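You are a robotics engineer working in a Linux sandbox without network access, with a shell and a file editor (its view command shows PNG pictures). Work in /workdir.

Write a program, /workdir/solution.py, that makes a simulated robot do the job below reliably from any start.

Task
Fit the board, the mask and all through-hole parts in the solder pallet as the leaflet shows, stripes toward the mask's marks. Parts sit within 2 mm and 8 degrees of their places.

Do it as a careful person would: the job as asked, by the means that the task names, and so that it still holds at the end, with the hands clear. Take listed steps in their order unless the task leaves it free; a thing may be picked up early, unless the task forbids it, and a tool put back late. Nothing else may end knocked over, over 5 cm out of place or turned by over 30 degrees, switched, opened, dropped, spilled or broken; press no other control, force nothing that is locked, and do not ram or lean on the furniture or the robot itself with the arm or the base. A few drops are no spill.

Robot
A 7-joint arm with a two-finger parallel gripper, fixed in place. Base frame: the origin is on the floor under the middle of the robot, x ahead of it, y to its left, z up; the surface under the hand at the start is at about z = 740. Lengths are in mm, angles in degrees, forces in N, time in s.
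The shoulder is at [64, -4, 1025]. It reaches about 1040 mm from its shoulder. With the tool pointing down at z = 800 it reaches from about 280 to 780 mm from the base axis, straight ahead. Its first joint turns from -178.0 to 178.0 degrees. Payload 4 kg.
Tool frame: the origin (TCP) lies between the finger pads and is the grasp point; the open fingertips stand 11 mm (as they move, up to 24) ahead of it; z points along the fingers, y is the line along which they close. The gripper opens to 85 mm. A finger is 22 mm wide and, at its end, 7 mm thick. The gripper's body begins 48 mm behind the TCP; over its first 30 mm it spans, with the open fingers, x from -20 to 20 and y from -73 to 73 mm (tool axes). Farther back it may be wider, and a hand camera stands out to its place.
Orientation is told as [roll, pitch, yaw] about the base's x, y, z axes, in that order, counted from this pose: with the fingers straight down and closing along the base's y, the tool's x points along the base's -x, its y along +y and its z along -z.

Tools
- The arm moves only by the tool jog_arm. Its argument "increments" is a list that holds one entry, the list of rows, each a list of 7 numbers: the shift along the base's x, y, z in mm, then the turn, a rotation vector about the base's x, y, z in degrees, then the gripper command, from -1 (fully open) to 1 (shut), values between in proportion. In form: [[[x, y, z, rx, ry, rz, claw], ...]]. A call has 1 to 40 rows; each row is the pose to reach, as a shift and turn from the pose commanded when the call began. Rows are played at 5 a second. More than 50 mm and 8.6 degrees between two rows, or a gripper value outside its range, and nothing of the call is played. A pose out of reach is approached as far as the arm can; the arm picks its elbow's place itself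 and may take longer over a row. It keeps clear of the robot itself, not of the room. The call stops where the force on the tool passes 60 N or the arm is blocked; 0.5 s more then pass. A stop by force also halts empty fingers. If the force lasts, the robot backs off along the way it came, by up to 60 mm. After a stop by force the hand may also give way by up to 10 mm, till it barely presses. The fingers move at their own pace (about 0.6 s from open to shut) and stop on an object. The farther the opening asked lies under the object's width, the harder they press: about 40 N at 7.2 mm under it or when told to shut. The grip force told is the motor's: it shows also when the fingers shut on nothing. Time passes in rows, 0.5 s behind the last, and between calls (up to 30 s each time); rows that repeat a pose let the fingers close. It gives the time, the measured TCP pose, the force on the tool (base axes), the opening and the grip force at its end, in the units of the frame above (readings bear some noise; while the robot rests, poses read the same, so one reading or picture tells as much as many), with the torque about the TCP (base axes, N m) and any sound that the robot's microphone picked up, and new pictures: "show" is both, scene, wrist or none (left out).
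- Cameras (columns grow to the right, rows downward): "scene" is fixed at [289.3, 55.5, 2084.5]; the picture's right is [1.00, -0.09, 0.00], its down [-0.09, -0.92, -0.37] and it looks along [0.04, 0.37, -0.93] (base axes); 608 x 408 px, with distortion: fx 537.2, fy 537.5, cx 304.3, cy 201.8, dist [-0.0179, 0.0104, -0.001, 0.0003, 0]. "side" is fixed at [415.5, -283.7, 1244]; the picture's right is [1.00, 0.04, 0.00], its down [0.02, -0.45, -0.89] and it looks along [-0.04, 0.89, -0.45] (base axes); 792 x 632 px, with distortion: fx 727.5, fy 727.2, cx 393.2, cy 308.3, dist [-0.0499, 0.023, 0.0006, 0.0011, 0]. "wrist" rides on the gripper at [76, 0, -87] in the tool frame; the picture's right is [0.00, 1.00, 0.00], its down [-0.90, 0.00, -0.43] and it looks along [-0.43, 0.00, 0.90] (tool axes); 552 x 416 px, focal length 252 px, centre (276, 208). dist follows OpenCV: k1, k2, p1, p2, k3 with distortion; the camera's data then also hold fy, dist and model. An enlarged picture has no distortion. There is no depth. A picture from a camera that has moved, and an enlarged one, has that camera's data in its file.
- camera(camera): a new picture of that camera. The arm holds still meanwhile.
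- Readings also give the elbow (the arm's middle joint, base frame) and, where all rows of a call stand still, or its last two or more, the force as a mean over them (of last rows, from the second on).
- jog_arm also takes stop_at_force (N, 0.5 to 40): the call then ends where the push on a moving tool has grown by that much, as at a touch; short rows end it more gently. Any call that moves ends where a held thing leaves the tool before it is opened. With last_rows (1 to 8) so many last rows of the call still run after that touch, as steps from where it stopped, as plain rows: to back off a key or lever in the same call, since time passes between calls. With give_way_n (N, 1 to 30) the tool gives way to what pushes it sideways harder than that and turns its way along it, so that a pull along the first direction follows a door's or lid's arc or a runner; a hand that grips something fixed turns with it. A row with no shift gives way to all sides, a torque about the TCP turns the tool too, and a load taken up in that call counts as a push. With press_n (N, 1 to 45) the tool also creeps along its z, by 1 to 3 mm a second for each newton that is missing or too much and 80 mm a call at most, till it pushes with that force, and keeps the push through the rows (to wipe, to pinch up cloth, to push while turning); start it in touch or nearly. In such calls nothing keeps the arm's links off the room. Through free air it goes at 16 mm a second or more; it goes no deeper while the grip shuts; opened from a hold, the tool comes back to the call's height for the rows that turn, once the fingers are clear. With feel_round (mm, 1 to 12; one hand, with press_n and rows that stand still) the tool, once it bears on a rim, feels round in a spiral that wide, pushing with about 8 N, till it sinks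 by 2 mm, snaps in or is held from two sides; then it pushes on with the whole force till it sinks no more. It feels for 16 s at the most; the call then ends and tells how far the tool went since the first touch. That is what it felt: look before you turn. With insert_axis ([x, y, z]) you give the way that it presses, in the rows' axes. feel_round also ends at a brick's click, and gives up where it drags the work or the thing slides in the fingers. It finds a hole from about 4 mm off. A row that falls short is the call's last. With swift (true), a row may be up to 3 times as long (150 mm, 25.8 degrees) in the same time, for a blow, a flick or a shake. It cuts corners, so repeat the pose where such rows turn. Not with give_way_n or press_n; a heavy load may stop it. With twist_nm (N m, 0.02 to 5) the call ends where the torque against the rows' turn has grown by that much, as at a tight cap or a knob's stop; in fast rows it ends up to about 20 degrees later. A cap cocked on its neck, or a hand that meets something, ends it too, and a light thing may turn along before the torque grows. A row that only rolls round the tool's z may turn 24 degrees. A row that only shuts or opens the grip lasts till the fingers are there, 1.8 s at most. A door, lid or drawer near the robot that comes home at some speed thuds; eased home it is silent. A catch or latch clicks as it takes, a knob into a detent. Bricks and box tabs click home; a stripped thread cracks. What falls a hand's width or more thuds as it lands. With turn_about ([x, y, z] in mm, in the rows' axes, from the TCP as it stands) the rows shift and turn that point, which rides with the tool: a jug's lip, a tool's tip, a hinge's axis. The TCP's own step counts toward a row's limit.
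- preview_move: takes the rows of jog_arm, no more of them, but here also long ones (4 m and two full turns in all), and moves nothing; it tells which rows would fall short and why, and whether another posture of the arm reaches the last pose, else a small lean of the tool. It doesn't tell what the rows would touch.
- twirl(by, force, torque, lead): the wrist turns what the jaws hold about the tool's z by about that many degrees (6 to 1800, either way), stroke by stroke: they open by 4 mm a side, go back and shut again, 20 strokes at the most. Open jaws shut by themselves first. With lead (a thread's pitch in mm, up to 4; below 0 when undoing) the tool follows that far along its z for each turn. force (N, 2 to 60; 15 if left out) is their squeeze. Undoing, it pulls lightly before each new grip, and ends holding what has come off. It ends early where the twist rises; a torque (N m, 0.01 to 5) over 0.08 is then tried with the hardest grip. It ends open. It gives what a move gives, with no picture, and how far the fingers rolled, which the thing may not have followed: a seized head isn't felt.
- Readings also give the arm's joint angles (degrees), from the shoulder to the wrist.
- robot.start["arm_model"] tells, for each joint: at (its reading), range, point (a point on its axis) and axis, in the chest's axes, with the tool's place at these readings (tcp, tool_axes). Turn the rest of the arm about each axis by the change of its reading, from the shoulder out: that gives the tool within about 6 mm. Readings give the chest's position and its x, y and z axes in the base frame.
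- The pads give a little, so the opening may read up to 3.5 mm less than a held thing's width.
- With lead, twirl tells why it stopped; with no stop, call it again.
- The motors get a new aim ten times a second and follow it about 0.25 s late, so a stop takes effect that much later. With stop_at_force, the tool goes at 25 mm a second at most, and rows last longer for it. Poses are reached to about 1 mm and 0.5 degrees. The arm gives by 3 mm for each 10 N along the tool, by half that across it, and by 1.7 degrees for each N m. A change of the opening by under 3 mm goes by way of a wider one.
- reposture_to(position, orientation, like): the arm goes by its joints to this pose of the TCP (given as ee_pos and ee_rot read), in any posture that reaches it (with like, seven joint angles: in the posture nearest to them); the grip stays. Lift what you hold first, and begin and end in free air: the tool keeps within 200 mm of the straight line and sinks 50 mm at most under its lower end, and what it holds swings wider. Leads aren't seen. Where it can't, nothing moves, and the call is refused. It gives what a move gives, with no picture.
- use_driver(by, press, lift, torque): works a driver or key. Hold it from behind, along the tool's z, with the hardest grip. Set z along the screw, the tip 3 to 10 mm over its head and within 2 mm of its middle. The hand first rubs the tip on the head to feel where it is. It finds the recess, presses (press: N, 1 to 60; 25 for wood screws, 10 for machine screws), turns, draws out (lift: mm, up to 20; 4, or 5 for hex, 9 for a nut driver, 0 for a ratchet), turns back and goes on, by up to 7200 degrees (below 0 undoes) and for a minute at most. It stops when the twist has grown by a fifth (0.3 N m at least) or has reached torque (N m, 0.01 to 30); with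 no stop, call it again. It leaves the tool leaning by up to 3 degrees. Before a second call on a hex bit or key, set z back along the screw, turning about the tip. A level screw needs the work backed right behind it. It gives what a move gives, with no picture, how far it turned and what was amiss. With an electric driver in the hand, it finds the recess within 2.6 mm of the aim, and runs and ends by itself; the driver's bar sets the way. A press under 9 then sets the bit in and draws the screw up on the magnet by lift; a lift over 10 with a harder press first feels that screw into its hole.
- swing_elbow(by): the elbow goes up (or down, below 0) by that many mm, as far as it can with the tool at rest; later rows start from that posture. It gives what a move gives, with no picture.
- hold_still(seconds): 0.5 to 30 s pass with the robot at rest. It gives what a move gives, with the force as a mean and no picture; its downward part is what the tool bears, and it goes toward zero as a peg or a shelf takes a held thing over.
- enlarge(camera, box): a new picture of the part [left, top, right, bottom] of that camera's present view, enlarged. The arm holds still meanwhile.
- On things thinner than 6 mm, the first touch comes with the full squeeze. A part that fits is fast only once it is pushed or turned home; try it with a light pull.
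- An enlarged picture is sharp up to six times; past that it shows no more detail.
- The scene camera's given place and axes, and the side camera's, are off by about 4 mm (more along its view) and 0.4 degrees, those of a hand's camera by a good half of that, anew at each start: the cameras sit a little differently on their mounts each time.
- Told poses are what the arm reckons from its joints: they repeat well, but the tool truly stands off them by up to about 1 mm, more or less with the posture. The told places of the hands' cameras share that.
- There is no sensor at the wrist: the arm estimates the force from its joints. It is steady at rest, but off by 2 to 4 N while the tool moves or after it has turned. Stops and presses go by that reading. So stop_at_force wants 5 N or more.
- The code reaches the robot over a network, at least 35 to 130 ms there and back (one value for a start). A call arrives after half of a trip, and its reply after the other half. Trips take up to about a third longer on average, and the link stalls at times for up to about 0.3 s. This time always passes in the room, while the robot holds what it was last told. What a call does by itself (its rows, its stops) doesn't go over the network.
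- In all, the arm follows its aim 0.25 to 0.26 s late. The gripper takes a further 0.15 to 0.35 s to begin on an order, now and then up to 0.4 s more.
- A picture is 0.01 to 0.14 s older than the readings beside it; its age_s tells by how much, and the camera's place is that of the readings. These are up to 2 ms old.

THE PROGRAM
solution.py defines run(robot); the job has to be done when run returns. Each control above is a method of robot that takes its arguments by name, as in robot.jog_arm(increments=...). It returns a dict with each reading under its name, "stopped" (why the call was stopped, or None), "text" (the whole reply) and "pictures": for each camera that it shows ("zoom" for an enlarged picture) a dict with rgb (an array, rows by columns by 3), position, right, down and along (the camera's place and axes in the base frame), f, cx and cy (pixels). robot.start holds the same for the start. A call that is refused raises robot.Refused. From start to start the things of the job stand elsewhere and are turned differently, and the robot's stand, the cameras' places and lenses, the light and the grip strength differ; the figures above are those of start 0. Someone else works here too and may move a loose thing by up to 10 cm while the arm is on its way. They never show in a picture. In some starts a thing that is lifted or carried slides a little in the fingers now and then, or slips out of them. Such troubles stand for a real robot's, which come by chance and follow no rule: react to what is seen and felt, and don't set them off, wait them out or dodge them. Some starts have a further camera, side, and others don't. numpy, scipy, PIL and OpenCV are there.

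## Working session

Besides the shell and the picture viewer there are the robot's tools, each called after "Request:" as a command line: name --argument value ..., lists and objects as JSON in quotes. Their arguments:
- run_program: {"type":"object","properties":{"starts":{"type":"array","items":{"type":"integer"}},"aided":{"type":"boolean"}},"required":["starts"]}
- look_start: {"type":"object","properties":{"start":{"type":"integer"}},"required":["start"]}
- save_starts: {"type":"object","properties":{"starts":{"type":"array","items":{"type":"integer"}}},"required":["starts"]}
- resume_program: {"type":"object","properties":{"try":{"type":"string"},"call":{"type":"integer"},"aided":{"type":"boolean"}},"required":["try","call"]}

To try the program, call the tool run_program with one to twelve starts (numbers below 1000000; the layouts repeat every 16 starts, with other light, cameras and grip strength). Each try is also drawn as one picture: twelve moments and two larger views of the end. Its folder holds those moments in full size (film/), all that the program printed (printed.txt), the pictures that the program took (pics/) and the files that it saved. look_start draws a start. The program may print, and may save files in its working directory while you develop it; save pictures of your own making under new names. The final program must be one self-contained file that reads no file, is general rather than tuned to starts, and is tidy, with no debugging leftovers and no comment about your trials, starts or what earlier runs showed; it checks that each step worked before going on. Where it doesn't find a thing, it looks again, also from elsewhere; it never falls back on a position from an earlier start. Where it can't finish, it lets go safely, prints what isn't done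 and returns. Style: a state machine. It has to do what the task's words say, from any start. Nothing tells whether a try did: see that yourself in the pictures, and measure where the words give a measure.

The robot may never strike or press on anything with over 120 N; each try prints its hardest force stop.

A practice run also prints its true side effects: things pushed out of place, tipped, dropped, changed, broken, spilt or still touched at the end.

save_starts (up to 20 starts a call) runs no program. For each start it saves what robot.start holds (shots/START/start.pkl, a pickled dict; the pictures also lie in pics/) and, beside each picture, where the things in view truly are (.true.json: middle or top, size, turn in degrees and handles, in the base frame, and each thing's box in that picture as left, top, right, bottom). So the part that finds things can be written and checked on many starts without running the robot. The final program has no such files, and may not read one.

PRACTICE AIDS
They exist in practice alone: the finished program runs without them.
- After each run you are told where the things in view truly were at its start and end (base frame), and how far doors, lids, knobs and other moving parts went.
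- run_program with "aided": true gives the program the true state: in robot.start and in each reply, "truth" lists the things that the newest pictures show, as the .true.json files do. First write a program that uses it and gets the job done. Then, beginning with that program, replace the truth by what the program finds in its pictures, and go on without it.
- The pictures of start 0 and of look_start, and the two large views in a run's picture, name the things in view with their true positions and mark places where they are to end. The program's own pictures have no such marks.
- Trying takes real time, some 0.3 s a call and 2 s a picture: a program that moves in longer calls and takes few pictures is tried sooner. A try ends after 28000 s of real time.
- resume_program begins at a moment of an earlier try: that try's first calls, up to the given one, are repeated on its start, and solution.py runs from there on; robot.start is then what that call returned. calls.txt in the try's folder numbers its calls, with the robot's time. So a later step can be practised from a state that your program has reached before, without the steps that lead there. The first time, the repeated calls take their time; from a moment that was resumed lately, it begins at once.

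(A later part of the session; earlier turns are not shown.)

Request:
run_program --starts '[113,115,121]' --aided true

```text
start 113: the program ran to its end; ended at 229 s after 129 calls; force stops 0; side effects: none; picture: runs/018_start113/film.png
truly, at the start (base frame, mm): black solder pallet middle [357.0, 650.0, 751.0], turned -50.0 degrees; green power board middle [33.0, 735.0, 754.0], turned -43.0 degrees; beige placing mask middle [167.0, 874.0, 754.0], turned -40.0 degrees; blue transformer middle [572.0, 454.0, 762.0], turned -69.0 degrees; large black capacitor middle [521.0, 435.0, 765.0], turned -69.0 degrees; large black capacitor middle [541.0, 384.0, 765.0], turned -69.0 degrees; large black capacitor middle [560.0, 334.0, 765.0], turned -69.0 degrees; purple capacitor middle [615.0, 342.0, 761.0], turned -69.0 degrees; purple capacitor middle [630.0, 303.0, 761.0], turned -69.0 degrees; upright ring choke middle [596.0, 391.0, 764.0], turned -69.0 degrees; yellow film capacitor middle [579.0, 285.0, 758.0], turned -69.0 degrees; yellow film capacitor middle [540.0, 270.0, 758.0], turned -69.0 degrees; black power relay middle [482.0, 420.0, 758.0], turned -69.0 degrees; black power relay middle [501.0, 369.0, 758.0], turned -69.0 degrees; black power relay middle [521.0, 319.0, 758.0], turned -69.0 degrees; grey screw terminal middle [445.0, 405.0, 757.0], turned -69.0 degrees
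truly, at the end (base frame, mm): black solder pallet middle [357.0, 650.0, 751.0], turned -50.0 degrees; green power board middle [357.0, 650.0, 764.0], turned -50.0 degrees; beige placing mask middle [356.0, 659.0, 790.0], turned -49.0 degrees; blue transformer middle [572.0, 454.0, 762.0], turned -69.0 degrees; large black capacitor middle [521.0, 435.0, 765.0], turned -69.0 degrees; large black capacitor middle [541.0, 384.0, 765.0], turned -69.0 degrees; large black capacitor middle [560.0, 334.0, 765.0], turned -69.0 degrees; purple capacitor middle [615.0, 342.0, 761.0], turned -69.0 degrees; purple capacitor middle [630.0, 303.0, 761.0], turned -69.0 degrees; upright ring choke middle [596.0, 391.0, 764.0], turned -69.0 degrees; yellow film capacitor middle [579.0, 285.0, 758.0], turned -69.0 degrees; yellow film capacitor middle [540.0, 270.0, 758.0], turned -69.0 degrees; black power relay middle [482.0, 420.0, 758.0], turned -69.0 degrees; black power relay middle [501.0, 369.0, 758.0], turned -69.0 degrees; black power relay middle [521.0, 319.0, 758.0], turned -69.0 degrees; grey screw terminal middle [445.0, 405.0, 757.0], turned -69.0 degrees
Not fitted: mask, transformer, large capacitor, large capacitor, large capacitor, purple capacitor, purple capacitor, ring choke, film capacitor, film capacitor, relay, relay, relay, screw terminal, screw terminal, screw terminal
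0 loc appro Sboar loc appro grasp carry Spall align carry align inser ok
1 loc appro Smask loc appro grasp carry Spall align carry align carry align inser coax carry align inser coax carry align inser coax carry align inser coax carry align inser coax carry align inser coax set_d retir repor
calls 129 t 228.5 real 286 cpu 29

start 115: the program ran to its end; ended at 842 s after 476 calls; force stops 0; side effects: none; picture: runs/018_start115/film.png
truly, at the start (base frame, mm): black solder pallet middle [323.0, 596.0, 751.0], turned -42.0 degrees; green power board middle [29.0, 721.0, 754.0], turned -49.0 degrees; beige placing mask middle [168.0, 859.0, 754.0], turned -40.0 degrees; blue transformer middle [509.0, 466.0, 762.0], turned -36.0 degrees; large black capacitor middle [477.0, 422.0, 765.0], turned -36.0 degrees; large black capacitor middle [521.0, 391.0, 765.0], turned -36.0 degrees; large black capacitor middle [565.0, 359.0, 765.0], turned -36.0 degrees; purple capacitor middle [606.0, 396.0, 761.0], turned -36.0 degrees; purple capacitor middle [641.0, 372.0, 761.0], turned -36.0 degrees; upright ring choke middle [564.0, 427.0, 764.0], turned -36.0 degrees; yellow film capacitor middle [608.0, 329.0, 758.0], turned -36.0 degrees; yellow film capacitor middle [583.0, 295.0, 758.0], turned -36.0 degrees; black power relay middle [453.0, 388.0, 758.0], turned -36.0 degrees; black power relay middle [497.0, 357.0, 758.0], turned -36.0 degrees; black power relay middle [541.0, 325.0, 758.0], turned -36.0 degrees; grey screw terminal middle [430.0, 355.0, 757.0], turned -36.0 degrees
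truly, at the end (base frame, mm): black solder pallet middle [323.0, 596.0, 751.0], turned -42.0 degrees; green power board middle [323.0, 596.0, 764.0], turned -42.0 degrees; beige placing mask middle [323.0, 596.0, 766.0], turned -42.0 degrees; blue transformer middle [297.0, 684.0, 765.0], turned -42.0 degrees; large black capacitor middle [339.0, 646.0, 768.0], turned -42.0 degrees; large black capacitor middle [374.0, 616.0, 768.0], turned -42.0 degrees; large black capacitor middle [408.0, 585.0, 768.0], turned -42.0 degrees; purple capacitor middle [369.0, 566.0, 764.0], turned -42.0 degrees; purple capacitor middle [394.0, 543.0, 764.0], turned -42.0 degrees; upright ring choke middle [269.0, 656.0, 767.0], turned -42.0 degrees; yellow film capacitor middle [244.0, 634.0, 761.0], turned -42.0 degrees; yellow film capacitor middle [275.0, 606.0, 761.0], turned -42.0 degrees; black power relay middle [307.0, 578.0, 761.0], turned -42.0 degrees; black power relay middle [370.0, 521.0, 761.0], turned -42.0 degrees; black power relay middle [338.0, 550.0, 761.0], turned -42.0 degrees; grey screw terminal middle [252.0, 580.0, 760.0], turned -42.0 degrees
Not fitted: screw terminal, screw terminal
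0 loc appro Sboar loc appro grasp carry Spall align carry align inser ok
1 loc appro Smask loc appro grasp carry Spall align carry align inser ok
2 appro grasp carry Spall align carry align inser ok
3 appro grasp carry Spall align carry align inser ok
5 appro Stray loc MOVE ok
6 appro grasp carry Spall align carry align inser ok
7 MOVE coax ok
8 appro Stray loc appro grasp carry Spall align inser relea loc appro grasp carry align carry align inser ok
9 appro grasp carry Spall align carry align inser ok
11 appro grasp carry Spall align carry align inser ok
12 appro grasp carry Spall align carry align inser ok
15 appro Stray loc appro grasp carry Spall align set_d retir repor
calls 476 t 842.1 real 1023 cpu 147

start 121: the program ran to its end; ended at 858 s after 477 calls; force stops 0; side effects: none; picture: runs/018_start121/film.png
truly, at the start (base frame, mm): black solder pallet middle [369.0, 636.0, 751.0], turned -49.0 degrees; green power board middle [49.0, 762.0, 754.0], turned -46.0 degrees; beige placing mask middle [192.0, 871.0, 754.0], turned -41.0 degrees; blue transformer middle [485.0, 466.0, 762.0], turned -41.0 degrees; large black capacitor middle [449.0, 425.0, 765.0], turned -41.0 degrees; large black capacitor middle [490.0, 389.0, 765.0], turned -41.0 degrees; large black capacitor middle [531.0, 354.0, 765.0], turned -41.0 degrees; purple capacitor middle [576.0, 387.0, 761.0], turned -41.0 degrees; purple capacitor middle [607.0, 360.0, 761.0], turned -41.0 degrees; upright ring choke middle [536.0, 421.0, 764.0], turned -41.0 degrees; yellow film capacitor middle [570.0, 320.0, 758.0], turned -41.0 degrees; yellow film capacitor middle [543.0, 288.0, 758.0], turned -41.0 degrees; black power relay middle [422.0, 393.0, 758.0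], turned -41.0 degrees; black power relay middle [463.0, 358.0, 758.0], turned -41.0 degrees; black power relay middle [504.0, 322.0, 758.0], turned -41.0 degrees; grey screw terminal middle [396.0, 363.0, 757.0], turned -41.0 degrees
truly, at the end (base frame, mm): black solder pallet middle [370.0, 637.0, 751.0], turned -49.0 degrees; green power board middle [370.0, 637.0, 764.0], turned -49.0 degrees; beige placing mask middle [370.0, 637.0, 766.0], turned -49.0 degrees; blue transformer middle [355.0, 727.0, 765.0], turned -49.0 degrees; large black capacitor middle [392.0, 685.0, 768.0], turned -49.0 degrees; large black capacitor middle [422.0, 650.0, 768.0], turned -49.0 degrees; large black capacitor middle [452.0, 616.0, 768.0], turned -48.0 degrees; purple capacitor middle [411.0, 601.0, 764.0], turned -49.0 degrees; purple capacitor middle [434.0, 576.0, 764.0], turned -49.0 degrees; upright ring choke middle [323.0, 702.0, 767.0], turned -49.0 degrees; yellow film capacitor middle [296.0, 684.0, 761.0], turned -49.0 degrees; yellow film capacitor middle [324.0, 652.0, 761.0], turned 131.0 degrees; black power relay middle [351.0, 620.0, 761.0], turned -49.0 degrees; black power relay middle [406.0, 557.0, 761.0], turned -49.0 degrees; black power relay middle [379.0, 589.0, 761.0], turned -49.0 degrees; grey screw terminal middle [298.0, 630.0, 760.0], turned -49.0 degrees
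All is fitted.
0 loc appro Sboar loc appro grasp carry Spall align carry align inser ok
1 loc appro Smask loc appro grasp carry Spall align carry align inser ok
2 appro Stray loc MOVE ok
3 appro grasp carry Spall align carry align inser ok
4 appro grasp carry Spall align carry align inser ok
6 appro Stray loc MOVE coax ok
7 appro Stray loc MOVE ok
9 appro Stray loc MOVE ok
10 appro Stray loc appro grasp carry Spall align carry align inser ok
11 appro grasp carry Spall align carry align inser ok
12 appro grasp carry Spall align inser ok
13 appro grasp carry Spall align carry align inser ok
calls 477 t 857.6 real 1030 cpu 159
```

```bash
cd /workdir && cat build.sh && wc -l src/*.py && cat src/z_dev.py && cat src/g_job.py
```

```text
#!/bin/bash
cd /workdir
if [ "$1" = final ]; then cat src/[a-y]_*.py > solution.py; else cat src/[a-z]_*.py > solution.py; fi
python3 -c "import ast;ast.parse(open('solution.py').read())" && python3 -B -c "import solution" && wc -l solution.py
  102 src/a_geometry.py
  379 src/b_shapes.py
  439 src/c_vision.py
  234 src/d_arm.py
  165 src/e_grips.py
  332 src/f_bench.py
  252 src/g_job.py
  109 src/z_dev.py
 2012 total


# ---- development wrapper (not part of the final program)
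import warnings; warnings.simplefilter("ignore")
import pickle as _pk, time as _tm, traceback as _tb
np.set_printoptions(suppress=True, precision=2, linewidth=200)
_G = dict(n=0, t=0, log=None, rec=[], job=None, fits=[])
def _S(m): return 'None' if m is None else f'{m[:3,3]} {Rotation.from_matrix(m[:3,:3]).as_euler("xyz",degrees=True)}'
def _log(*a): print(f"{_G['n']:3d}", *a, file=_G['log'], flush=True)
def _name(shape): return next((k for k, v in {**PARTS, **PLATES}.items() if v is shape), '?')
def _fmt(r):
    if isinstance(r, np.ndarray) and r.shape == (4, 4): return _S(r)
    if isinstance(r, (tuple, list)): return '(' + ', '.join(_fmt(x) for x in r[:4]) + ')'
    if isinstance(r, float): return f'{r:.2f}'
    if isinstance(r, Grip): return f'Grip {_S(r.tool @ DOWN)} {r.width} {r.opening}'
    if isinstance(r, Berth): return f'Berth {r.detour:.2f} {_S(r.at)}'
    if isinstance(r, Shape): return _name(r)
    if isinstance(r, Thing): return r.name
    if callable(r): return r.__name__
    return str(r)[:80]
class _Robot:
    def __init__(s, r): s._r = r; s.start = r.start; s.Refused = r.Refused; s._keep('start', {}, r.start)
    def _keep(s, k, kw, r):
        d = dict(r); d['pictures'] = {c: {a: b for a, b in p.items() if a != 'rgb'} for c, p in (r.get('pictures') or {}).items()}; _G['rec'].append((k, kw, d))
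    def __getattr__(s, k):
        def f(**kw):
            _G['n'] += 1
            try: r = getattr(s._r, k)(**kw)
            except s.Refused as e:
                _G['rec'].append((k, kw, str(e))); _log('  REFUSED', k, e); print('REFUSED', _G['n'], e); raise
            s._keep(k, kw, r)
            if 'ee_pos' in r:
                _G['t'] = r['t']; rows = kw.get('increments', [[[0]*7]])[0]
                _log('     ', k[:3], len(rows), np.round(rows[-1], 1), kw.get('stop_at_force', ''), '->', r['ee_pos'], r['ee_rot'], 'F', r['force'], 'w', r['width'], 'j7', round(r['joint angles'][6]), 't', r['t'], r['stopped'] or '', r.get('sound') or '')
                extra = {a: b for a, b in r.items() if a not in s.start and not a.startswith(('joints allow', 'mean force'))}
                if r['stopped'] or extra: _log('  !!', r['stopped'], extra)
            return r
        return f
def _wrap(owner, name, indent='    '):
    g = owner if isinstance(owner, dict) else None
    f = g[name] if g else getattr(owner, name)
    def w(*a, **k):
        t0 = _tm.process_time(); r = f(*a, **k)
        extra = ''
        if name == 'fit': extra = 'd ' + _S(inverse(a[2]) @ r[0]); _G.get('keep') and _G['fits'].append((_G['n'], a[0], a[1], r[0], r[1], a[5] if len(a) > 5 else ()))
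        if name == 'in_hand' and r is not None:
            T = a[0].arm.tool; c = a[1].shape.handle[0]; extra = f'slid {(apply(r, c) - apply(a[3], c)) @ T[:3, :3]} {turn_of(r @ inverse(a[3])) @ T[:3, :3]}'
        _log(indent, name, *[_fmt(x) for x in a if isinstance(x, (Shape, Thing))], '=', _fmt(r), extra, f'{_tm.process_time() - t0:.1f}s' if _tm.process_time() - t0 > .5 else '')
        return r
    w.__name__ = name
    if g: g[name] = w
    else: setattr(owner, name, w)
def _state(name):
    f = getattr(Job, name)
    def w(self):
        _G['job'] = self
        _log('==', name.upper(), self.thing and f'{self.steps.index(self.thing)} {self.thing.name}', 't', _G['t'])
        _G.setdefault('trail', []).append((name, self.thing and self.steps.index(self.thing), _G['n']))
        if name in _HOOKS: _HOOKS[name](self)
        return f(self)
    w.__name__ = name
    setattr(Job, name, w)
_DROP = 0
def _drop(job):
    g = _G.setdefault('rng', np.random.default_rng(int(job.robot.start['pictures']['wrist']['rgb'].sum()) + _SEED))
    seen = _G.setdefault('dropped', set())
    if job.thing in seen: return
    seen.add(job.thing); u, part = g.uniform(), g.uniform(0, 0.9)
    if u > _DROP: return
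    arm = job.arm; arm.slide(raised(arm.aim, 8), 4)
    poses = arm.route(arm.cleared(job.tool_for(job.berth.at)), False)[:38]
    k = int(part * (len(poses) - 3)); claw = 1 - 2 * (job.grip.width + 10) / OPEN
    rows = [np.r_[(p - arm.aim)[:3, 3], turn_of(p @ inverse(arm.aim)), 1 if i < k else claw].tolist() for i, p in enumerate(poses[:k + 4])]
    arm.read(job.robot.jog_arm(increments=[rows])); arm.aim = arm.tool; arm.free_moves = 0
    _log('  DROPPED', k, len(poses))
    raise Slipped
_SEED = 2
_SHAKE = 0.45
def _shake(which):
    def hook(job):
        g = _G.setdefault('rng', np.random.default_rng(int(job.robot.start['pictures']['wrist']['rgb'].sum()) + _SEED))
        seen = _G.setdefault('shaken', set()); b = job.bench
        if (job.thing, which) in seen or job.thing.is_part and g.uniform() > _SHAKE: return seen.add((job.thing, which))
        seen.add((job.thing, which))
        p = b.pallet if which == 'carry' else b.tray if job.thing.is_part else job.thing
        d, a = heading(g.uniform(0, 360)) * g.uniform(20, 100), g.uniform(-20, 20)
        if d @ unit(p.at[:3, 3] * (1, 1, 0)) > 10 and p is not b.tray: d = -d
        b.note(p, pose(d) @ p.at @ pose(turn=a * Z)); _log('  SHAKEN', p.name, d, a); _G['trail'].append(('S' + p.name, job.steps.index(job.thing), 0))
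    return hook
_HOOKS = {'carry': _drop} if _DROP else {'carry': _shake('carry'), 'approach': _shake('approach')} if _SHAKE else {}
for _n in ('fit', 'find_pose', 'choose_berth', 'match_plate', 'mount_error', 'choose_grip', 'stripe_turned'): _wrap(globals(), _n)
for _n in 'locate_plate calibrate track_pallet confirm in_hand sits search identify track_tray'.split():
    if hasattr(Bench, _n): _wrap(Bench, _n, '  ')
_wrap(Job, 'height_left', '  ')
for _n in 'survey calibrate choose locate search approach grasp carry align insert coax release verify after_slip inspect assess retire report back_off set_down'.split():
    if hasattr(Job, _n): _state(_n)
_run = run
def run(robot, log='log.txt'):
    _G['log'] = open(log, 'w'); t0 = _tm.time()
    try: _run(_Robot(robot))
    except Exception:
        print(_tb.format_exc()[-900:]); _log(_tb.format_exc())
    if log == 'log.txt': _pk.dump(_G['rec'], open('rec.pkl', 'wb'))
    by = {}
    for n, i, c in _G['trail']:
        if n != 'choose': by.setdefault(i, []).append(n)
    for i, v in by.items():
        if i is not None and ' '.join(x for x in v if x != 'plan').replace('locate approach', 'approach', int(i < 2)) != 'approach grasp carry align insert release verify': print(i, ' '.join(x[:5] for x in v).replace('appro grasp carry align inser', 'MOVE').replace('appro grasp carry after', 'DROP').replace('locat asses', 'loc').replace('relea verif', 'ok')[:(90 if _DROP else 400)])
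    print('calls', _G['n'], 't', _G['t'], 'real', round(_tm.time() - t0), 'cpu', round(_tm.process_time()))


# ---------------------------------------------------------------- the state machine

ATTEMPTS = 12


class Job:
    """Each state is a method that does one step, checks it and returns the next state."""

    def __init__(self, robot):
        self.robot = robot
        self.arm = Arm(robot)
        self.bench = Bench(self.arm)
        self.steps = [self.bench.board, self.bench.mask, *self.bench.parts]
        self.attempts = Counter()
        self.thing = self.grip = self.berth = self.held = None
        self.berths, self.jams = [], 0
        self.ready = self.inspected = False

    def run(self):
        state = self.survey
        while state:
            try:
                state = state()
            except Slipped:
                state = self.after_slip
            except (Blocked, self.robot.Refused):
                endings = {self.set_down: self.retire, self.retire: self.report}
                state = endings.get(state, self.back_off)

    def may_try(self, what):
        self.attempts[what] += 1
        return self.attempts[what] <= ATTEMPTS

    def hold(self, at):
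        self.held = inverse(self.arm.tool) @ at
        self.arm.load = apply(self.held, self.thing.shape.skin(8))

    def tool_for(self, at):
        return at @ inverse(self.held)

    def height_left(self):
        return self.arm.tool[2, 3] - self.tool_for(self.berth.at)[2, 3]

    def survey(self):
        """Finds the pallet, board, mask and tray roughly."""
        bench, view = self.bench, self.arm.overview()
        for plate in bench.plates:
            at = bench.spot(plate, view)
            if at is not None:
                bench.note(plate, at)
        if not bench.locate_plate(bench.pallet):
            return self.retire
        bench.fence_off(view)
        return self.calibrate

    def calibrate(self):
        bench = self.bench
        if bench.calibrate():
            self.ready = bench.locate_plate(bench.tray)
            return self.choose if self.ready else self.retire
        return self.calibrate if self.may_try("calibrate") and bench.locate_plate(bench.pallet) else self.retire

    def choose(self):
        """Takes up the leaflet's first step that isn't done."""
        undone = [thing for thing in self.steps if not thing.fitted]
        self.thing = next((t for t in undone if self.attempts[t] < ATTEMPTS or not t.is_part), None)
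        if self.thing is None:
            return self.retire if self.inspected else self.inspect
        if self.attempts[self.thing] >= ATTEMPTS:
            return self.retire
        return self.approach if self.thing.in_tray else self.locate

    def locate(self):
        """Looks for the thing where it was last known to be."""
        bench, thing = self.bench, self.thing
        self.arm.withdraw()
        if thing.in_tray:
            bench.locate_plate(bench.tray)
        found = bench.identify(thing, thing.middle) if thing.is_part else bench.locate_plate(thing)
        return self.assess if found else self.search

    def search(self):
        if self.bench.search(self.thing):
            return self.assess
        self.attempts[self.thing] += ATTEMPTS // 2
        return self.choose

    def assess(self):
        """Sees whether the thing that was found is in its place already."""
        thing = self.thing
        thing.in_tray = False
        thing.fitted = self.bench.is_seated(thing, thing.at)
        return self.choose if thing.fitted else self.approach

    def approach(self):
        """Plans the grip and brings the open hand over the thing."""
        arm, bench, thing = self.arm, self.bench, self.thing
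        if not self.may_try(thing):
            return self.choose
        self.berths = list(bench.berths(thing))
        for number, berth in enumerate(self.berths[1:], 1):
            berth.detour += 0.3 * self.attempts[thing, number]
        self.grip, self.berth, _ = choose_grip(thing.shape, thing.at, self.berths, bench.besides(thing), bench.fence)
        if self.grip is None:
            self.attempts[thing] += 2
            return self.locate
        arm.opening, planned = self.grip.opening, thing.at
        arm.travel(arm.hover(thing.at @ self.grip.tool))
        if not bench.confirm(thing):
            return self.locate
        return self.grasp if apart(planned, thing.at)[1] < 15 else self.approach

    def grasp(self):
        arm, thing, grip = self.arm, self.thing, self.grip
        if not arm.lower(thing.at @ grip.tool) or not self.bench.confirm(thing):
            return self.locate
        distance, angle = apart(arm.tool, thing.at @ grip.tool)
        if angle > 15:
            return self.locate
        if distance > 1.5 or angle > 2:
            arm.lower(thing.at @ grip.tool)
        arm.set_fingers(0)
        if abs(arm.width - grip.width) > 4:
            arm.set_fingers(grip.opening)
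            return self.locate
        self.hold(squared(thing.at, thing.shape, arm.tool))
        thing.in_tray, self.inspected, self.jams = False, False, 0
        return self.carry

    def carry(self):
        """Takes the thing over its berth; a plate stays to one side, so that the pallet shows."""
        arm, goal = self.arm, self.berth.at
        if not self.thing.is_part:
            goal = pose(-65 * unit(self.tool_for(goal)[:3, 0] * (1, 1, 0))) @ goal
        arm.slide(raised(arm.aim, 8), 4)
        arm.travel(arm.cleared(self.tool_for(goal)))
        return self.align

    def align(self):
        """Measures how the thing sits in the fingers and where its berth is."""
        arm, bench, thing = self.arm, self.bench, self.thing
        view, aimed = arm.look(), self.berth.at
        self.hold(bench.in_hand(thing, view, arm.tool @ self.held, self.jams > 0))
        view.screens.append((thing.shape, arm.tool @ self.held))
        thing.at, plate = arm.tool @ self.held, self.berth.plate
        track = bench.track_tray if plate is bench.tray else bench.track_pallet
        if plate and not track(view, thing) and not bench.locate_plate(plate):
            return self.set_down
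        self.berth = choose_berth(self.held, round(arm.width), self.berth, self.berths,
                                  bench.besides(thing), bench.fence)
        return self.carry if apart(aimed, self.berth.at)[0] > 8 and self.may_try(thing) else self.insert

    def insert(self):
        arm, seated = self.arm, self.tool_for(self.berth.at)
        arm.travel(arm.cleared(seated))
        if arm.lower(raised(seated, 15)):
            arm.lower(raised(seated, -2), 2, 18)
        return self.release if self.height_left() < 2.1 else self.coax

    def coax(self):
        """Feels for the holes. If that fails it lifts and looks again, and at last lets go to grip anew."""
        if self.thing.is_part and tilt_of(self.berth.at) < 5 and self.height_left() < MASK_TOP + 2:
            self.arm.feel_in()
        self.jams += 1
        tolerated = (2.3, 2.3, 6, MASK_TOP + PIN + 6)[min(self.jams, 4) - 1]
        if self.height_left() < tolerated:
            return self.release
        return self.carry if self.jams < 6 else self.set_down

    def release(self):
        arm, thing = self.arm, self.thing
        width = round(arm.width)
        thing.at = self.berth.at
        self.attempts[thing, self.berths.index(self.berth)] += 1
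        _, tool = letting_go(arm.tool, width, self.bench.besides(thing))
        arm.slide(arm.tool)
        arm.opening, arm.load = width + LET_GO, None
        arm.play([arm.aim] * 2 + [tool] * 2)
        arm.slide(arm.cleared(raised(tool, 20)), 8)
        if self.jams:
            arm.settle()
        return self.locate if self.berth.detour else self.verify

    def verify(self):
        arm, bench, thing = self.arm, self.bench, self.thing
        if thing.is_part:
            thing.fitted = bench.track_pallet(arm.look()) and bench.sits(thing, [arm.look(thing.middle)])
        else:
            arm.opening = OPEN
            view = bench.view_of(bench.pallet.at)
            if bench.track_pallet(view):
                at, share = fit([view], thing.shape, bench.seat_of(thing), LOOSE, COARSE, bench.besides(thing))
                thing.fitted = share > MATCH and bench.is_seated(thing, at)
        thing.at = bench.seat_of(thing)
        return self.choose

    def after_slip(self):
        arm = self.arm
        self.thing.at = levelled(arm.tool @ self.held, BENCH_HEIGHT)
        arm.load, arm.opening = None, self.grip.opening
        arm.slide(raised(arm.aim, 20), 8)
        return self.locate

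    def back_off(self):
        """Draws the arm back after a move that failed, and takes up the step again."""
        if not self.may_try("move"):
            return self.set_down
        self.arm.unwind()
        if self.arm.load is not None:
            return self.carry
        self.attempts[self.thing] += 2
        return self.choose if self.ready else self.survey

    def inspect(self):
        """Looks over all the parts from both sides; those that don't sit right are taken up again."""
        arm, bench, views = self.arm, self.bench, []
        arm.withdraw()
        for sideways in (-15, 15):
            arm.travel(arm.vantage(bench.pallet.middle, 250, 0, 15, sideways))
            bench.track_pallet(arm.look())
            views.append(arm.look(bench.pallet.middle, 2))
        for part in bench.parts:
            part.fitted = part.fitted and bench.sits(part, views)
            if not self.attempts["inspect"]:
                self.attempts[part] //= 2
        self.attempts["inspect"] += 1
        self.inspected = True
        return self.choose

    def set_down(self):
        """Lowers what the hand holds until it touches, and lets go."""
        arm = self.arm
        if arm.load is not None:
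            height = apply(arm.tool, arm.load)[:, 2].min() - BENCH_HEIGHT
            arm.lower(raised(arm.tool, -height - 2), 3, 10)
            arm.set_fingers(arm.width + LET_GO)
        return self.retire

    def retire(self):
        self.arm.withdraw()
        self.arm.park(50)
        return self.report

    def report(self):
        undone = [thing.name for thing in self.steps if not thing.fitted]
        print("Not fitted: " + ", ".join(undone) if undone else "All is fitted.")


def run(robot):
    Job(robot).run()
```

```bash
cd /workdir && cat src/f_bench.py
```

```text
# ---------------------------------------------------------------- where the things are

FLAT, LOOSE = (3, 3, 0.1, 0.03, 0.03, 3), (3, 3, 3, 2, 2, 3)
COARSE, FINE = (5, 3, 2, 1.3, 0.9, 0.7), (1.8, 1.2, 0.8, 0.6)
MATCH = 0.5


@dataclass(eq=False)
class Thing:
    """seat is its place in the pallet's frame and slot that in the tray's; it was seen first at
    first_at, and last at at.
    """
    name: str
    shape: Shape
    seat: np.ndarray = None
    slot: np.ndarray = None
    first_at: np.ndarray = None
    at: np.ndarray = None
    fitted: bool = False
    in_tray: bool = False

    @property
    def middle(self):
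        return apply(self.at, self.shape.middle)

    @property
    def is_part(self):
        return self.slot is not None


def farthest_shift(shape, a, b):
    corners = shape.middle + lattice(*[(-0.5, 0.5)] * 3) * shape.size
    return norm(apply(a, corners) - apply(b, corners)).max()


class Bench:
    """Finds the things and keeps track of them."""

    def __init__(self, arm):
        self.arm = arm
        floor = PALLET_TOP + BOARD_TOP
        self.pallet = Thing("pallet", PLATES["pallet"], np.eye(4), fitted=True)
        self.board = Thing("board", PLATES["board"], pose(PALLET_TOP * Z))
        self.mask = Thing("mask", PLATES["mask"], pose(floor * Z))
        self.tray = Thing("tray", PLATES["tray"])
        self.parts = [Thing(kind, PARTS[kind], pose((*window, floor)), pose((*slot, TRAY_TOP)), in_tray=True)
                      for kind, slot, window in LEAFLET]
        self.plates = [self.pallet, self.board, self.mask, self.tray]
        self.things = self.plates + self.parts
        self.fence = np.zeros((0, 3))

    def besides(self, *left_out):
        return [(t.shape, t.at) for t in self.things if t.at is not None and t not in left_out]

    def note(self, plate, at):
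        """Takes a plate's new pose, and with it that of all that sits with it."""
        if plate.at is None:
            plate.first_at = plate.at = at
        move = at @ inverse(plate.at)
        for thing in self.things:
            if plate.fitted and thing.fitted and thing is not plate:
                thing.at = move @ thing.at
            if plate is self.tray and thing.in_tray:
                thing.at = at @ thing.slot
        plate.at = at

    def free_spot(self, thing):
        """A bare spot where the board lay, with its y axis pointing away from the robot."""
        spots = apply(levelled(self.board.first_at, BENCH_HEIGHT), lattice(spread(80, 20), spread(40, 20), [0]))
        room = np.min([shape.distance(apply(inverse(at), spots)) for shape, at in self.besides(thing)], 0)
        spot = spots[(np.minimum(room, 90) - norm(spots - SHOULDER) / 3).argmax()]
        return pose(spot, (bearing(spot - SHOULDER) - 90) * Z)

    def berths(self, thing):
        """A thing's own place, then places to stand or lay it so as to grip it anew."""
        shape, sunk = thing.shape, MASK_TOP * thing.is_part
        yield Berth(self.pallet, thing.seat, sunk, 0)
        if not thing.is_part:
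            return
        spot = self.free_spot(thing)
        if len(shape.pins) == 4:
            for yaw in range(0, 360, 45):
                yield Berth(None, spot @ pose(PIN * Z, yaw * Z), 0, 1)
        else:
            yield Berth(self.pallet, thing.seat @ pose(turn=180 * Z), sunk, 1)
            for yaw in (0, 180):
                yield Berth(self.tray, thing.slot @ pose(turn=yaw * Z), 0, 1.1)
        for yaw in range(30, 360 * shape.round, 30):
            yield Berth(self.pallet, thing.seat @ pose(PIN * Z, yaw * Z), sunk, 1.5)
        outward = heading(bearing(thing.middle - SHOULDER))
        upmost = pose(turn=-bearing((Z + 0.1 * outward) @ thing.at[:3, :3]) * shape.round * Z)
        for yaw, spin in product((-90, 90, -120, -60, 60, 120), range(0, 360, 90)):
            poses = [pose(turn=yaw * Z) @ pose(turn=tilt * X) @ pose(turn=spin * Z) @ upmost @ pose(-shape.middle)
                     for tilt in range(90, 106, 2)]
            heights = [-apply(lying, shape.spots[:, :3])[:, 2].min() for lying in poses]
            yield Berth(None, spot @ raised(poses[np.argmin(heights)], min(heights)), 0, 3)

    def fence_off(self, view):
        """Notes the ground behind the pallet that isn't bare bench: the leaflet stands there."""
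        xs, ys = spread(450, 10), np.arange(120, 420, 10)
        ground = apply(pose(self.pallet.at[:3, 3], (bearing(self.pallet.middle) - 90) * Z), lattice(xs, ys, [0]))
        seen = vivid(view.colours(ground))
        bare = norm(seen - vivid(toned(BENCH))) < 0.35
        taken = view.shows(ground) & (norm(seen - np.median(seen[bare] if bare.any() else seen, 0)) > 0.2)
        for shape, at in self.besides():
            taken &= shape.distance(apply(inverse(at), ground)) > 35
        taken = cv2.morphologyEx(taken.reshape(len(xs), len(ys)).astype(np.uint8), cv2.MORPH_OPEN, disc(1))
        self.fence = ground[taken.ravel() > 0]

    def spot(self, plate, view):
        around = np.r_[self.centre_of(view), BENCH_HEIGHT]
        at, score = match_plate(view, plate.shape, around, 650, range(0, 360, 8), 8)
        return at if score > 0.55 else None

    @staticmethod
    def centre_of(view):
        along = view.camera[:3, 2]
        return (view.eye + along * (BENCH_HEIGHT - view.eye[2]) / along[2])[:2]

    def sightings(self, plate):
        """Rough poses of a plate: the last one known, then those seen with the arm in other places."""
        if plate.at is not None:
            yield plate.at
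        for direction in (None, 15, 80, 50):
            if direction is not None:
                self.arm.park(direction)
            for look in (self.arm.overview, self.arm.look):
                at = self.spot(plate, look())
                if at is not None:
                    yield at

    def view_of(self, at, distance=235):
        swing = wrapped(yaw_of(at) + 90 - bearing(at[:3, 3] - SHOULDER), 180)
        self.arm.travel(self.arm.vantage(at[:3, 3], distance, swing))
        return self.arm.look()

    def recognise(self, plate, view, rough, flips=(0, 180), left_out=None):
        """A plate's pose within a hand's width of a rough one, or None."""
        others = self.besides(plate, left_out)
        options = []
        for flip in flips:
            at, score = match_plate(view, plate.shape, rough[:3, 3], 130, yaw_of(rough) + flip + spread(45, 5), 4)
            at, score = match_plate(view, plate.shape, at[:3, 3], 10, yaw_of(at) + spread(4, 1), 2)
            shifts = lattice(spread(9, 1.5), spread(9, 1.5), spread(15, 2.5)) @ (X, Y, unit(view.eye - at[:3, 3]))
            poses = [at @ pose(turn=yaw * Z) for yaw in spread(3, 0.75)]
            at = best_poses([view], plate.shape, poses, shifts, others, 1)[0]
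            at, share = fit([view], plate.shape, at, LOOSE, COARSE[2:], others)
            striped = stripe_turned(view, plate.shape, at, others)
            if striped is None or striped is at:
                options.append((share + score, share, at))
        _, share, at = max(options, key=lambda option: option[0], default=(0, 0, None))
        return at if share > MATCH else None

    def locate_plate(self, plate):
        for rough in self.sightings(plate):
            for _ in range(3):
                view = self.view_of(rough)
                at = self.recognise(plate, view, rough)
                loose = plate in (self.board, self.mask)
                if at is None or tilt_of(at) > (1 if loose else 3) or loose and abs(at[2, 3] - BENCH_HEIGHT) > 3:
                    if loose and self.identify(plate, rough[:3, 3]):
                        return True
                    break
                if apart(at, rough)[0] < 30:
                    self.note(plate, self.steadied(plate, view, at))
                    return True
                rough = levelled(at, rough[2, 3])
        return False

    def views_of(self, point, distance, zoom=None):
        """Views of a point from four sides, as far as the arm can get there."""
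        arm, views = self.arm, []
        arm.withdraw()
        for lean, sideways in ((20, -32), (-10, 0), (20, 32), (40, 0)):
            tools = [arm.vantage(point, distance, 0, lean + more, sideways) for more in (0, 15, 30, 45)]
            tools = [tool for tool in tools if intrusion(tool, self.fence) == 0 and 330 < stretch(tool) < 700]
            if tools:
                arm.travel(tools[0])
                views.append(arm.look(point, zoom) if zoom else arm.look())
        return views

    def close_views(self, thing, place):
        return self.views_of(place, *((190, 2.8) if thing.is_part else (270, 1.3)))

    def identify(self, thing, place):
        """Takes the pose of a thing that lies anyhow at this place; tells whether it is there."""
        shape, others = thing.shape, self.besides(thing)
        views = self.close_views(thing, place)
        if len(views) < 2:
            return False
        at, share, merit = find_pose(views, shape, place, others, [] if thing.at is None else [thing.at])
        if share < MATCH or share + merit < 1.05:
            return False
        striped = stripe_turned(max(views, key=lambda view: unit(view.eye - place) @ at[:3, 2]), shape, at, others)
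        thing.at = at if striped is None else striped
        return True

    def search(self, thing):
        """Looks for a thing where it was last seen, then farther and farther afield."""
        others, last = self.besides(thing), (self.pallet if thing.at is None else thing).middle
        rings = [last + 260 * heading(bearing(last - SHOULDER) + angle) for angle in (-90, 90, -30, 30, 180)]
        for centre in (last, self.tray.middle, self.pallet.middle, *rings):
            centre = np.r_[centre[:2], BENCH_HEIGHT]
            places = centre + lattice(spread(240, 4), spread(240, 4), [8, 16, 24, 32, 42])
            for post in self.fence[::5]:
                places = places[norm((places - post)[:, :2]) > 25]
            votes = np.zeros(len(places))
            for view in self.views_of(centre, 320):
                votes += Clues(view, thing.shape, centre, others).near(places)
            for _ in range(3):
                place = places[votes.argmax()]
                if votes.max() > 0.2 and self.identify(thing, place):
                    return True
                votes[norm((places - place)[:, :2]) < 0.6 * norm(thing.shape.size)] = 0
        return False

    def steadied(self, plate, view, at):
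        """The pose fitted again as a level one, unless the plate clearly lies aslant."""
        if tilt_of(at) > 1.5:
            return at
        return fit([view], plate.shape, levelled(at), (3, 3, 3, 0.01, 0.01, 3), FINE, self.besides(plate))[0]

    def calibrate(self):
        """Measures how the wrist camera sits, by looking at the pallet from all round."""
        arm, pallet, sights = self.arm, self.pallet, []
        for swing, lean, sideways in ((0, 0, 0), (100, 0, 0), (40, 20, -25), (-40, 20, 25), (-100, 0, 0)):
            arm.travel(arm.vantage(pallet.middle, 235, swing, lean, sideways))
            view = arm.look()
            at = self.recognise(pallet, view, pallet.at, (0,))
            if at is None or apart(at, pallet.at)[0] > 20:
                return False
            sights.append((view, at))
        error, at, misfit = mount_error(sights, pallet.shape, levelled(pallet.at, BENCH_HEIGHT))
        if misfit > 1.2:
            return False
        arm.mount_error = arm.mount_error @ error
        self.note(pallet, at)
        return True

    def track_pallet(self, view, held=None):
        """Takes the pallet's pose anew from a view and a closer one; tells whether it was seen."""
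        guide = self.mask if self.mask.fitted else self.pallet
        others = self.besides(guide, held)
        at, share = fit([view], guide.shape, guide.at, FLAT, COARSE[1:], others)
        if share < MATCH:
            at = self.recognise(guide, view, guide.at, (0,), held)
            if at is None:
                return False
        close = self.arm.look(at[:3, 3], 2)
        close.screens = view.screens
        at, share = fit([view, close], guide.shape, levelled(at, guide.at[2, 3]), FLAT, FINE, others)
        self.note(guide, levelled(at))
        return share > MATCH

    def track_tray(self, view, held):
        """Takes the tray's pose anew from a view; tells whether it was seen."""
        tray = self.tray
        at, share = fit([view], tray.shape, tray.at, FLAT, COARSE[1:], self.besides(tray, held))
        if share > MATCH:
            self.note(tray, at)
        return share > MATCH

    def confirm(self, thing):
        """Takes the pose of a resting thing anew from where the arm is; tells whether it is still there."""
        shape, others = thing.shape, self.besides(thing)
        view = self.arm.look(thing.middle if thing.is_part else None)
        starts = [thing.at] + best_poses([view], shape, [thing.at], lattice(spread(6, 0.4), spread(6, 0.4), [0]), others, 1)
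        fits = [fit([view], shape, start, (3, 3, 0.1, 0.1, 0.1, 4), reaches, others)
                for start, reaches in zip(starts, (COARSE[1:], FINE))]
        at, share = max(fits, key=lambda result: result[1])
        if share < MATCH:
            return False
        striped = stripe_turned(view, shape, at, others) if tilt_of(at) < 30 else None
        thing.at = at if striped is None else striped
        return True

    def in_hand(self, thing, wide, expected, in_doubt):
        """The pose of the held thing. As a rule it can only have sunk between the pads; where that
        doesn't explain the picture, or in doubt, it may also have shifted and turned between them.
        """
        shape, tool = thing.shape, self.arm.tool
        pivot = apply(expected, shape.handle[0])
        close = self.arm.look(pivot) if thing.is_part else wide
        plumb = pose(turn=(bearing(tool[:3, 1]) - 90) * Z)
        sinking, sliding = (0.02, 1, 3, shape.wobble, 0.1, 0.5), (1, 1, 3, shape.wobble, 3, 0.5)

        def best(starts, freedom):
            fits = [fit([close], shape, start, freedom, FINE, axes=plumb) for start in starts]
            return max(((at, share, share + close.likeness(shape, at) - sum(apart(at, expected)) / 150)
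                        for at, share in fits), key=lambda result: result[2])

        at, share, merit = best([raised(expected, -sunk) for sunk in range(-4, 12, 2)],
                                sinking if thing.is_part else sliding)
        sunk = pivot[2] - apply(at, shape.handle[0])[2]
        if sunk < 1.2 and not in_doubt:
            at = raised(at, sunk)
        if share < 0.6 or in_doubt:
            angles = spread(40, 4) if thing.is_part else spread(15, 1)
            poses = [turned(expected, angle * tool[:3, 1], pivot) for angle in angles]
            shifts = lattice(spread(9, 0.9), [0], spread(11, 0.9)) @ plumb[:3, :3].T
            other = best([at] + best_poses([wide], shape, poses, shifts, (), 8), sliding)
            if other[1] > MATCH and other[2] > merit + (0.03 if in_doubt else 0.15):
                at = other[0]
        striped = stripe_turned(close, shape, at) if tilt_of(at) < 45 else None
        return at if striped is None else striped

    def seat_of(self, thing):
        return self.pallet.at @ thing.seat

    def is_seated(self, thing, at):
        seat = self.seat_of(thing)
        if not thing.is_part:
            return farthest_shift(thing.shape, at, seat) < 2.2
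        distance, angle = apart(at @ pose(thing.shape.middle), seat @ pose(thing.shape.middle))
        return distance < 1.8 and angle < 5.5

    def sits(self, part, views):
        """Whether a part sits right; where these views leave a doubt, it takes closer ones."""
        return self.shown_seated(part, views) or self.shown_seated(part, self.close_views(part, part.middle))

    def shown_seated(self, part, views):
        """Whether the views show a part down in its window with its stripe the right way."""
        seat, others = self.seat_of(part), self.besides(part)
        starts = seat, raised(seat, PIN), seat @ pose(2 * part.shape.middle, 180 * X)
        fits = [fit(views, part.shape, start, (0.1, 0.1, 3, 0.5, 0.5, 3), FINE, others) for start in starts]
        merits = [edges_explained(views, part.shape, at, share + 0.06 * self.is_seated(part, at), others)
                  for at, share in fits]
        at, share = fits[np.argmax(merits)]
        striped = [m for m in (stripe_turned(view, part.shape, at, others) for view in views) if m is not None]
        return share > MATCH and any(self.is_seated(part, m) for m in striped)
```

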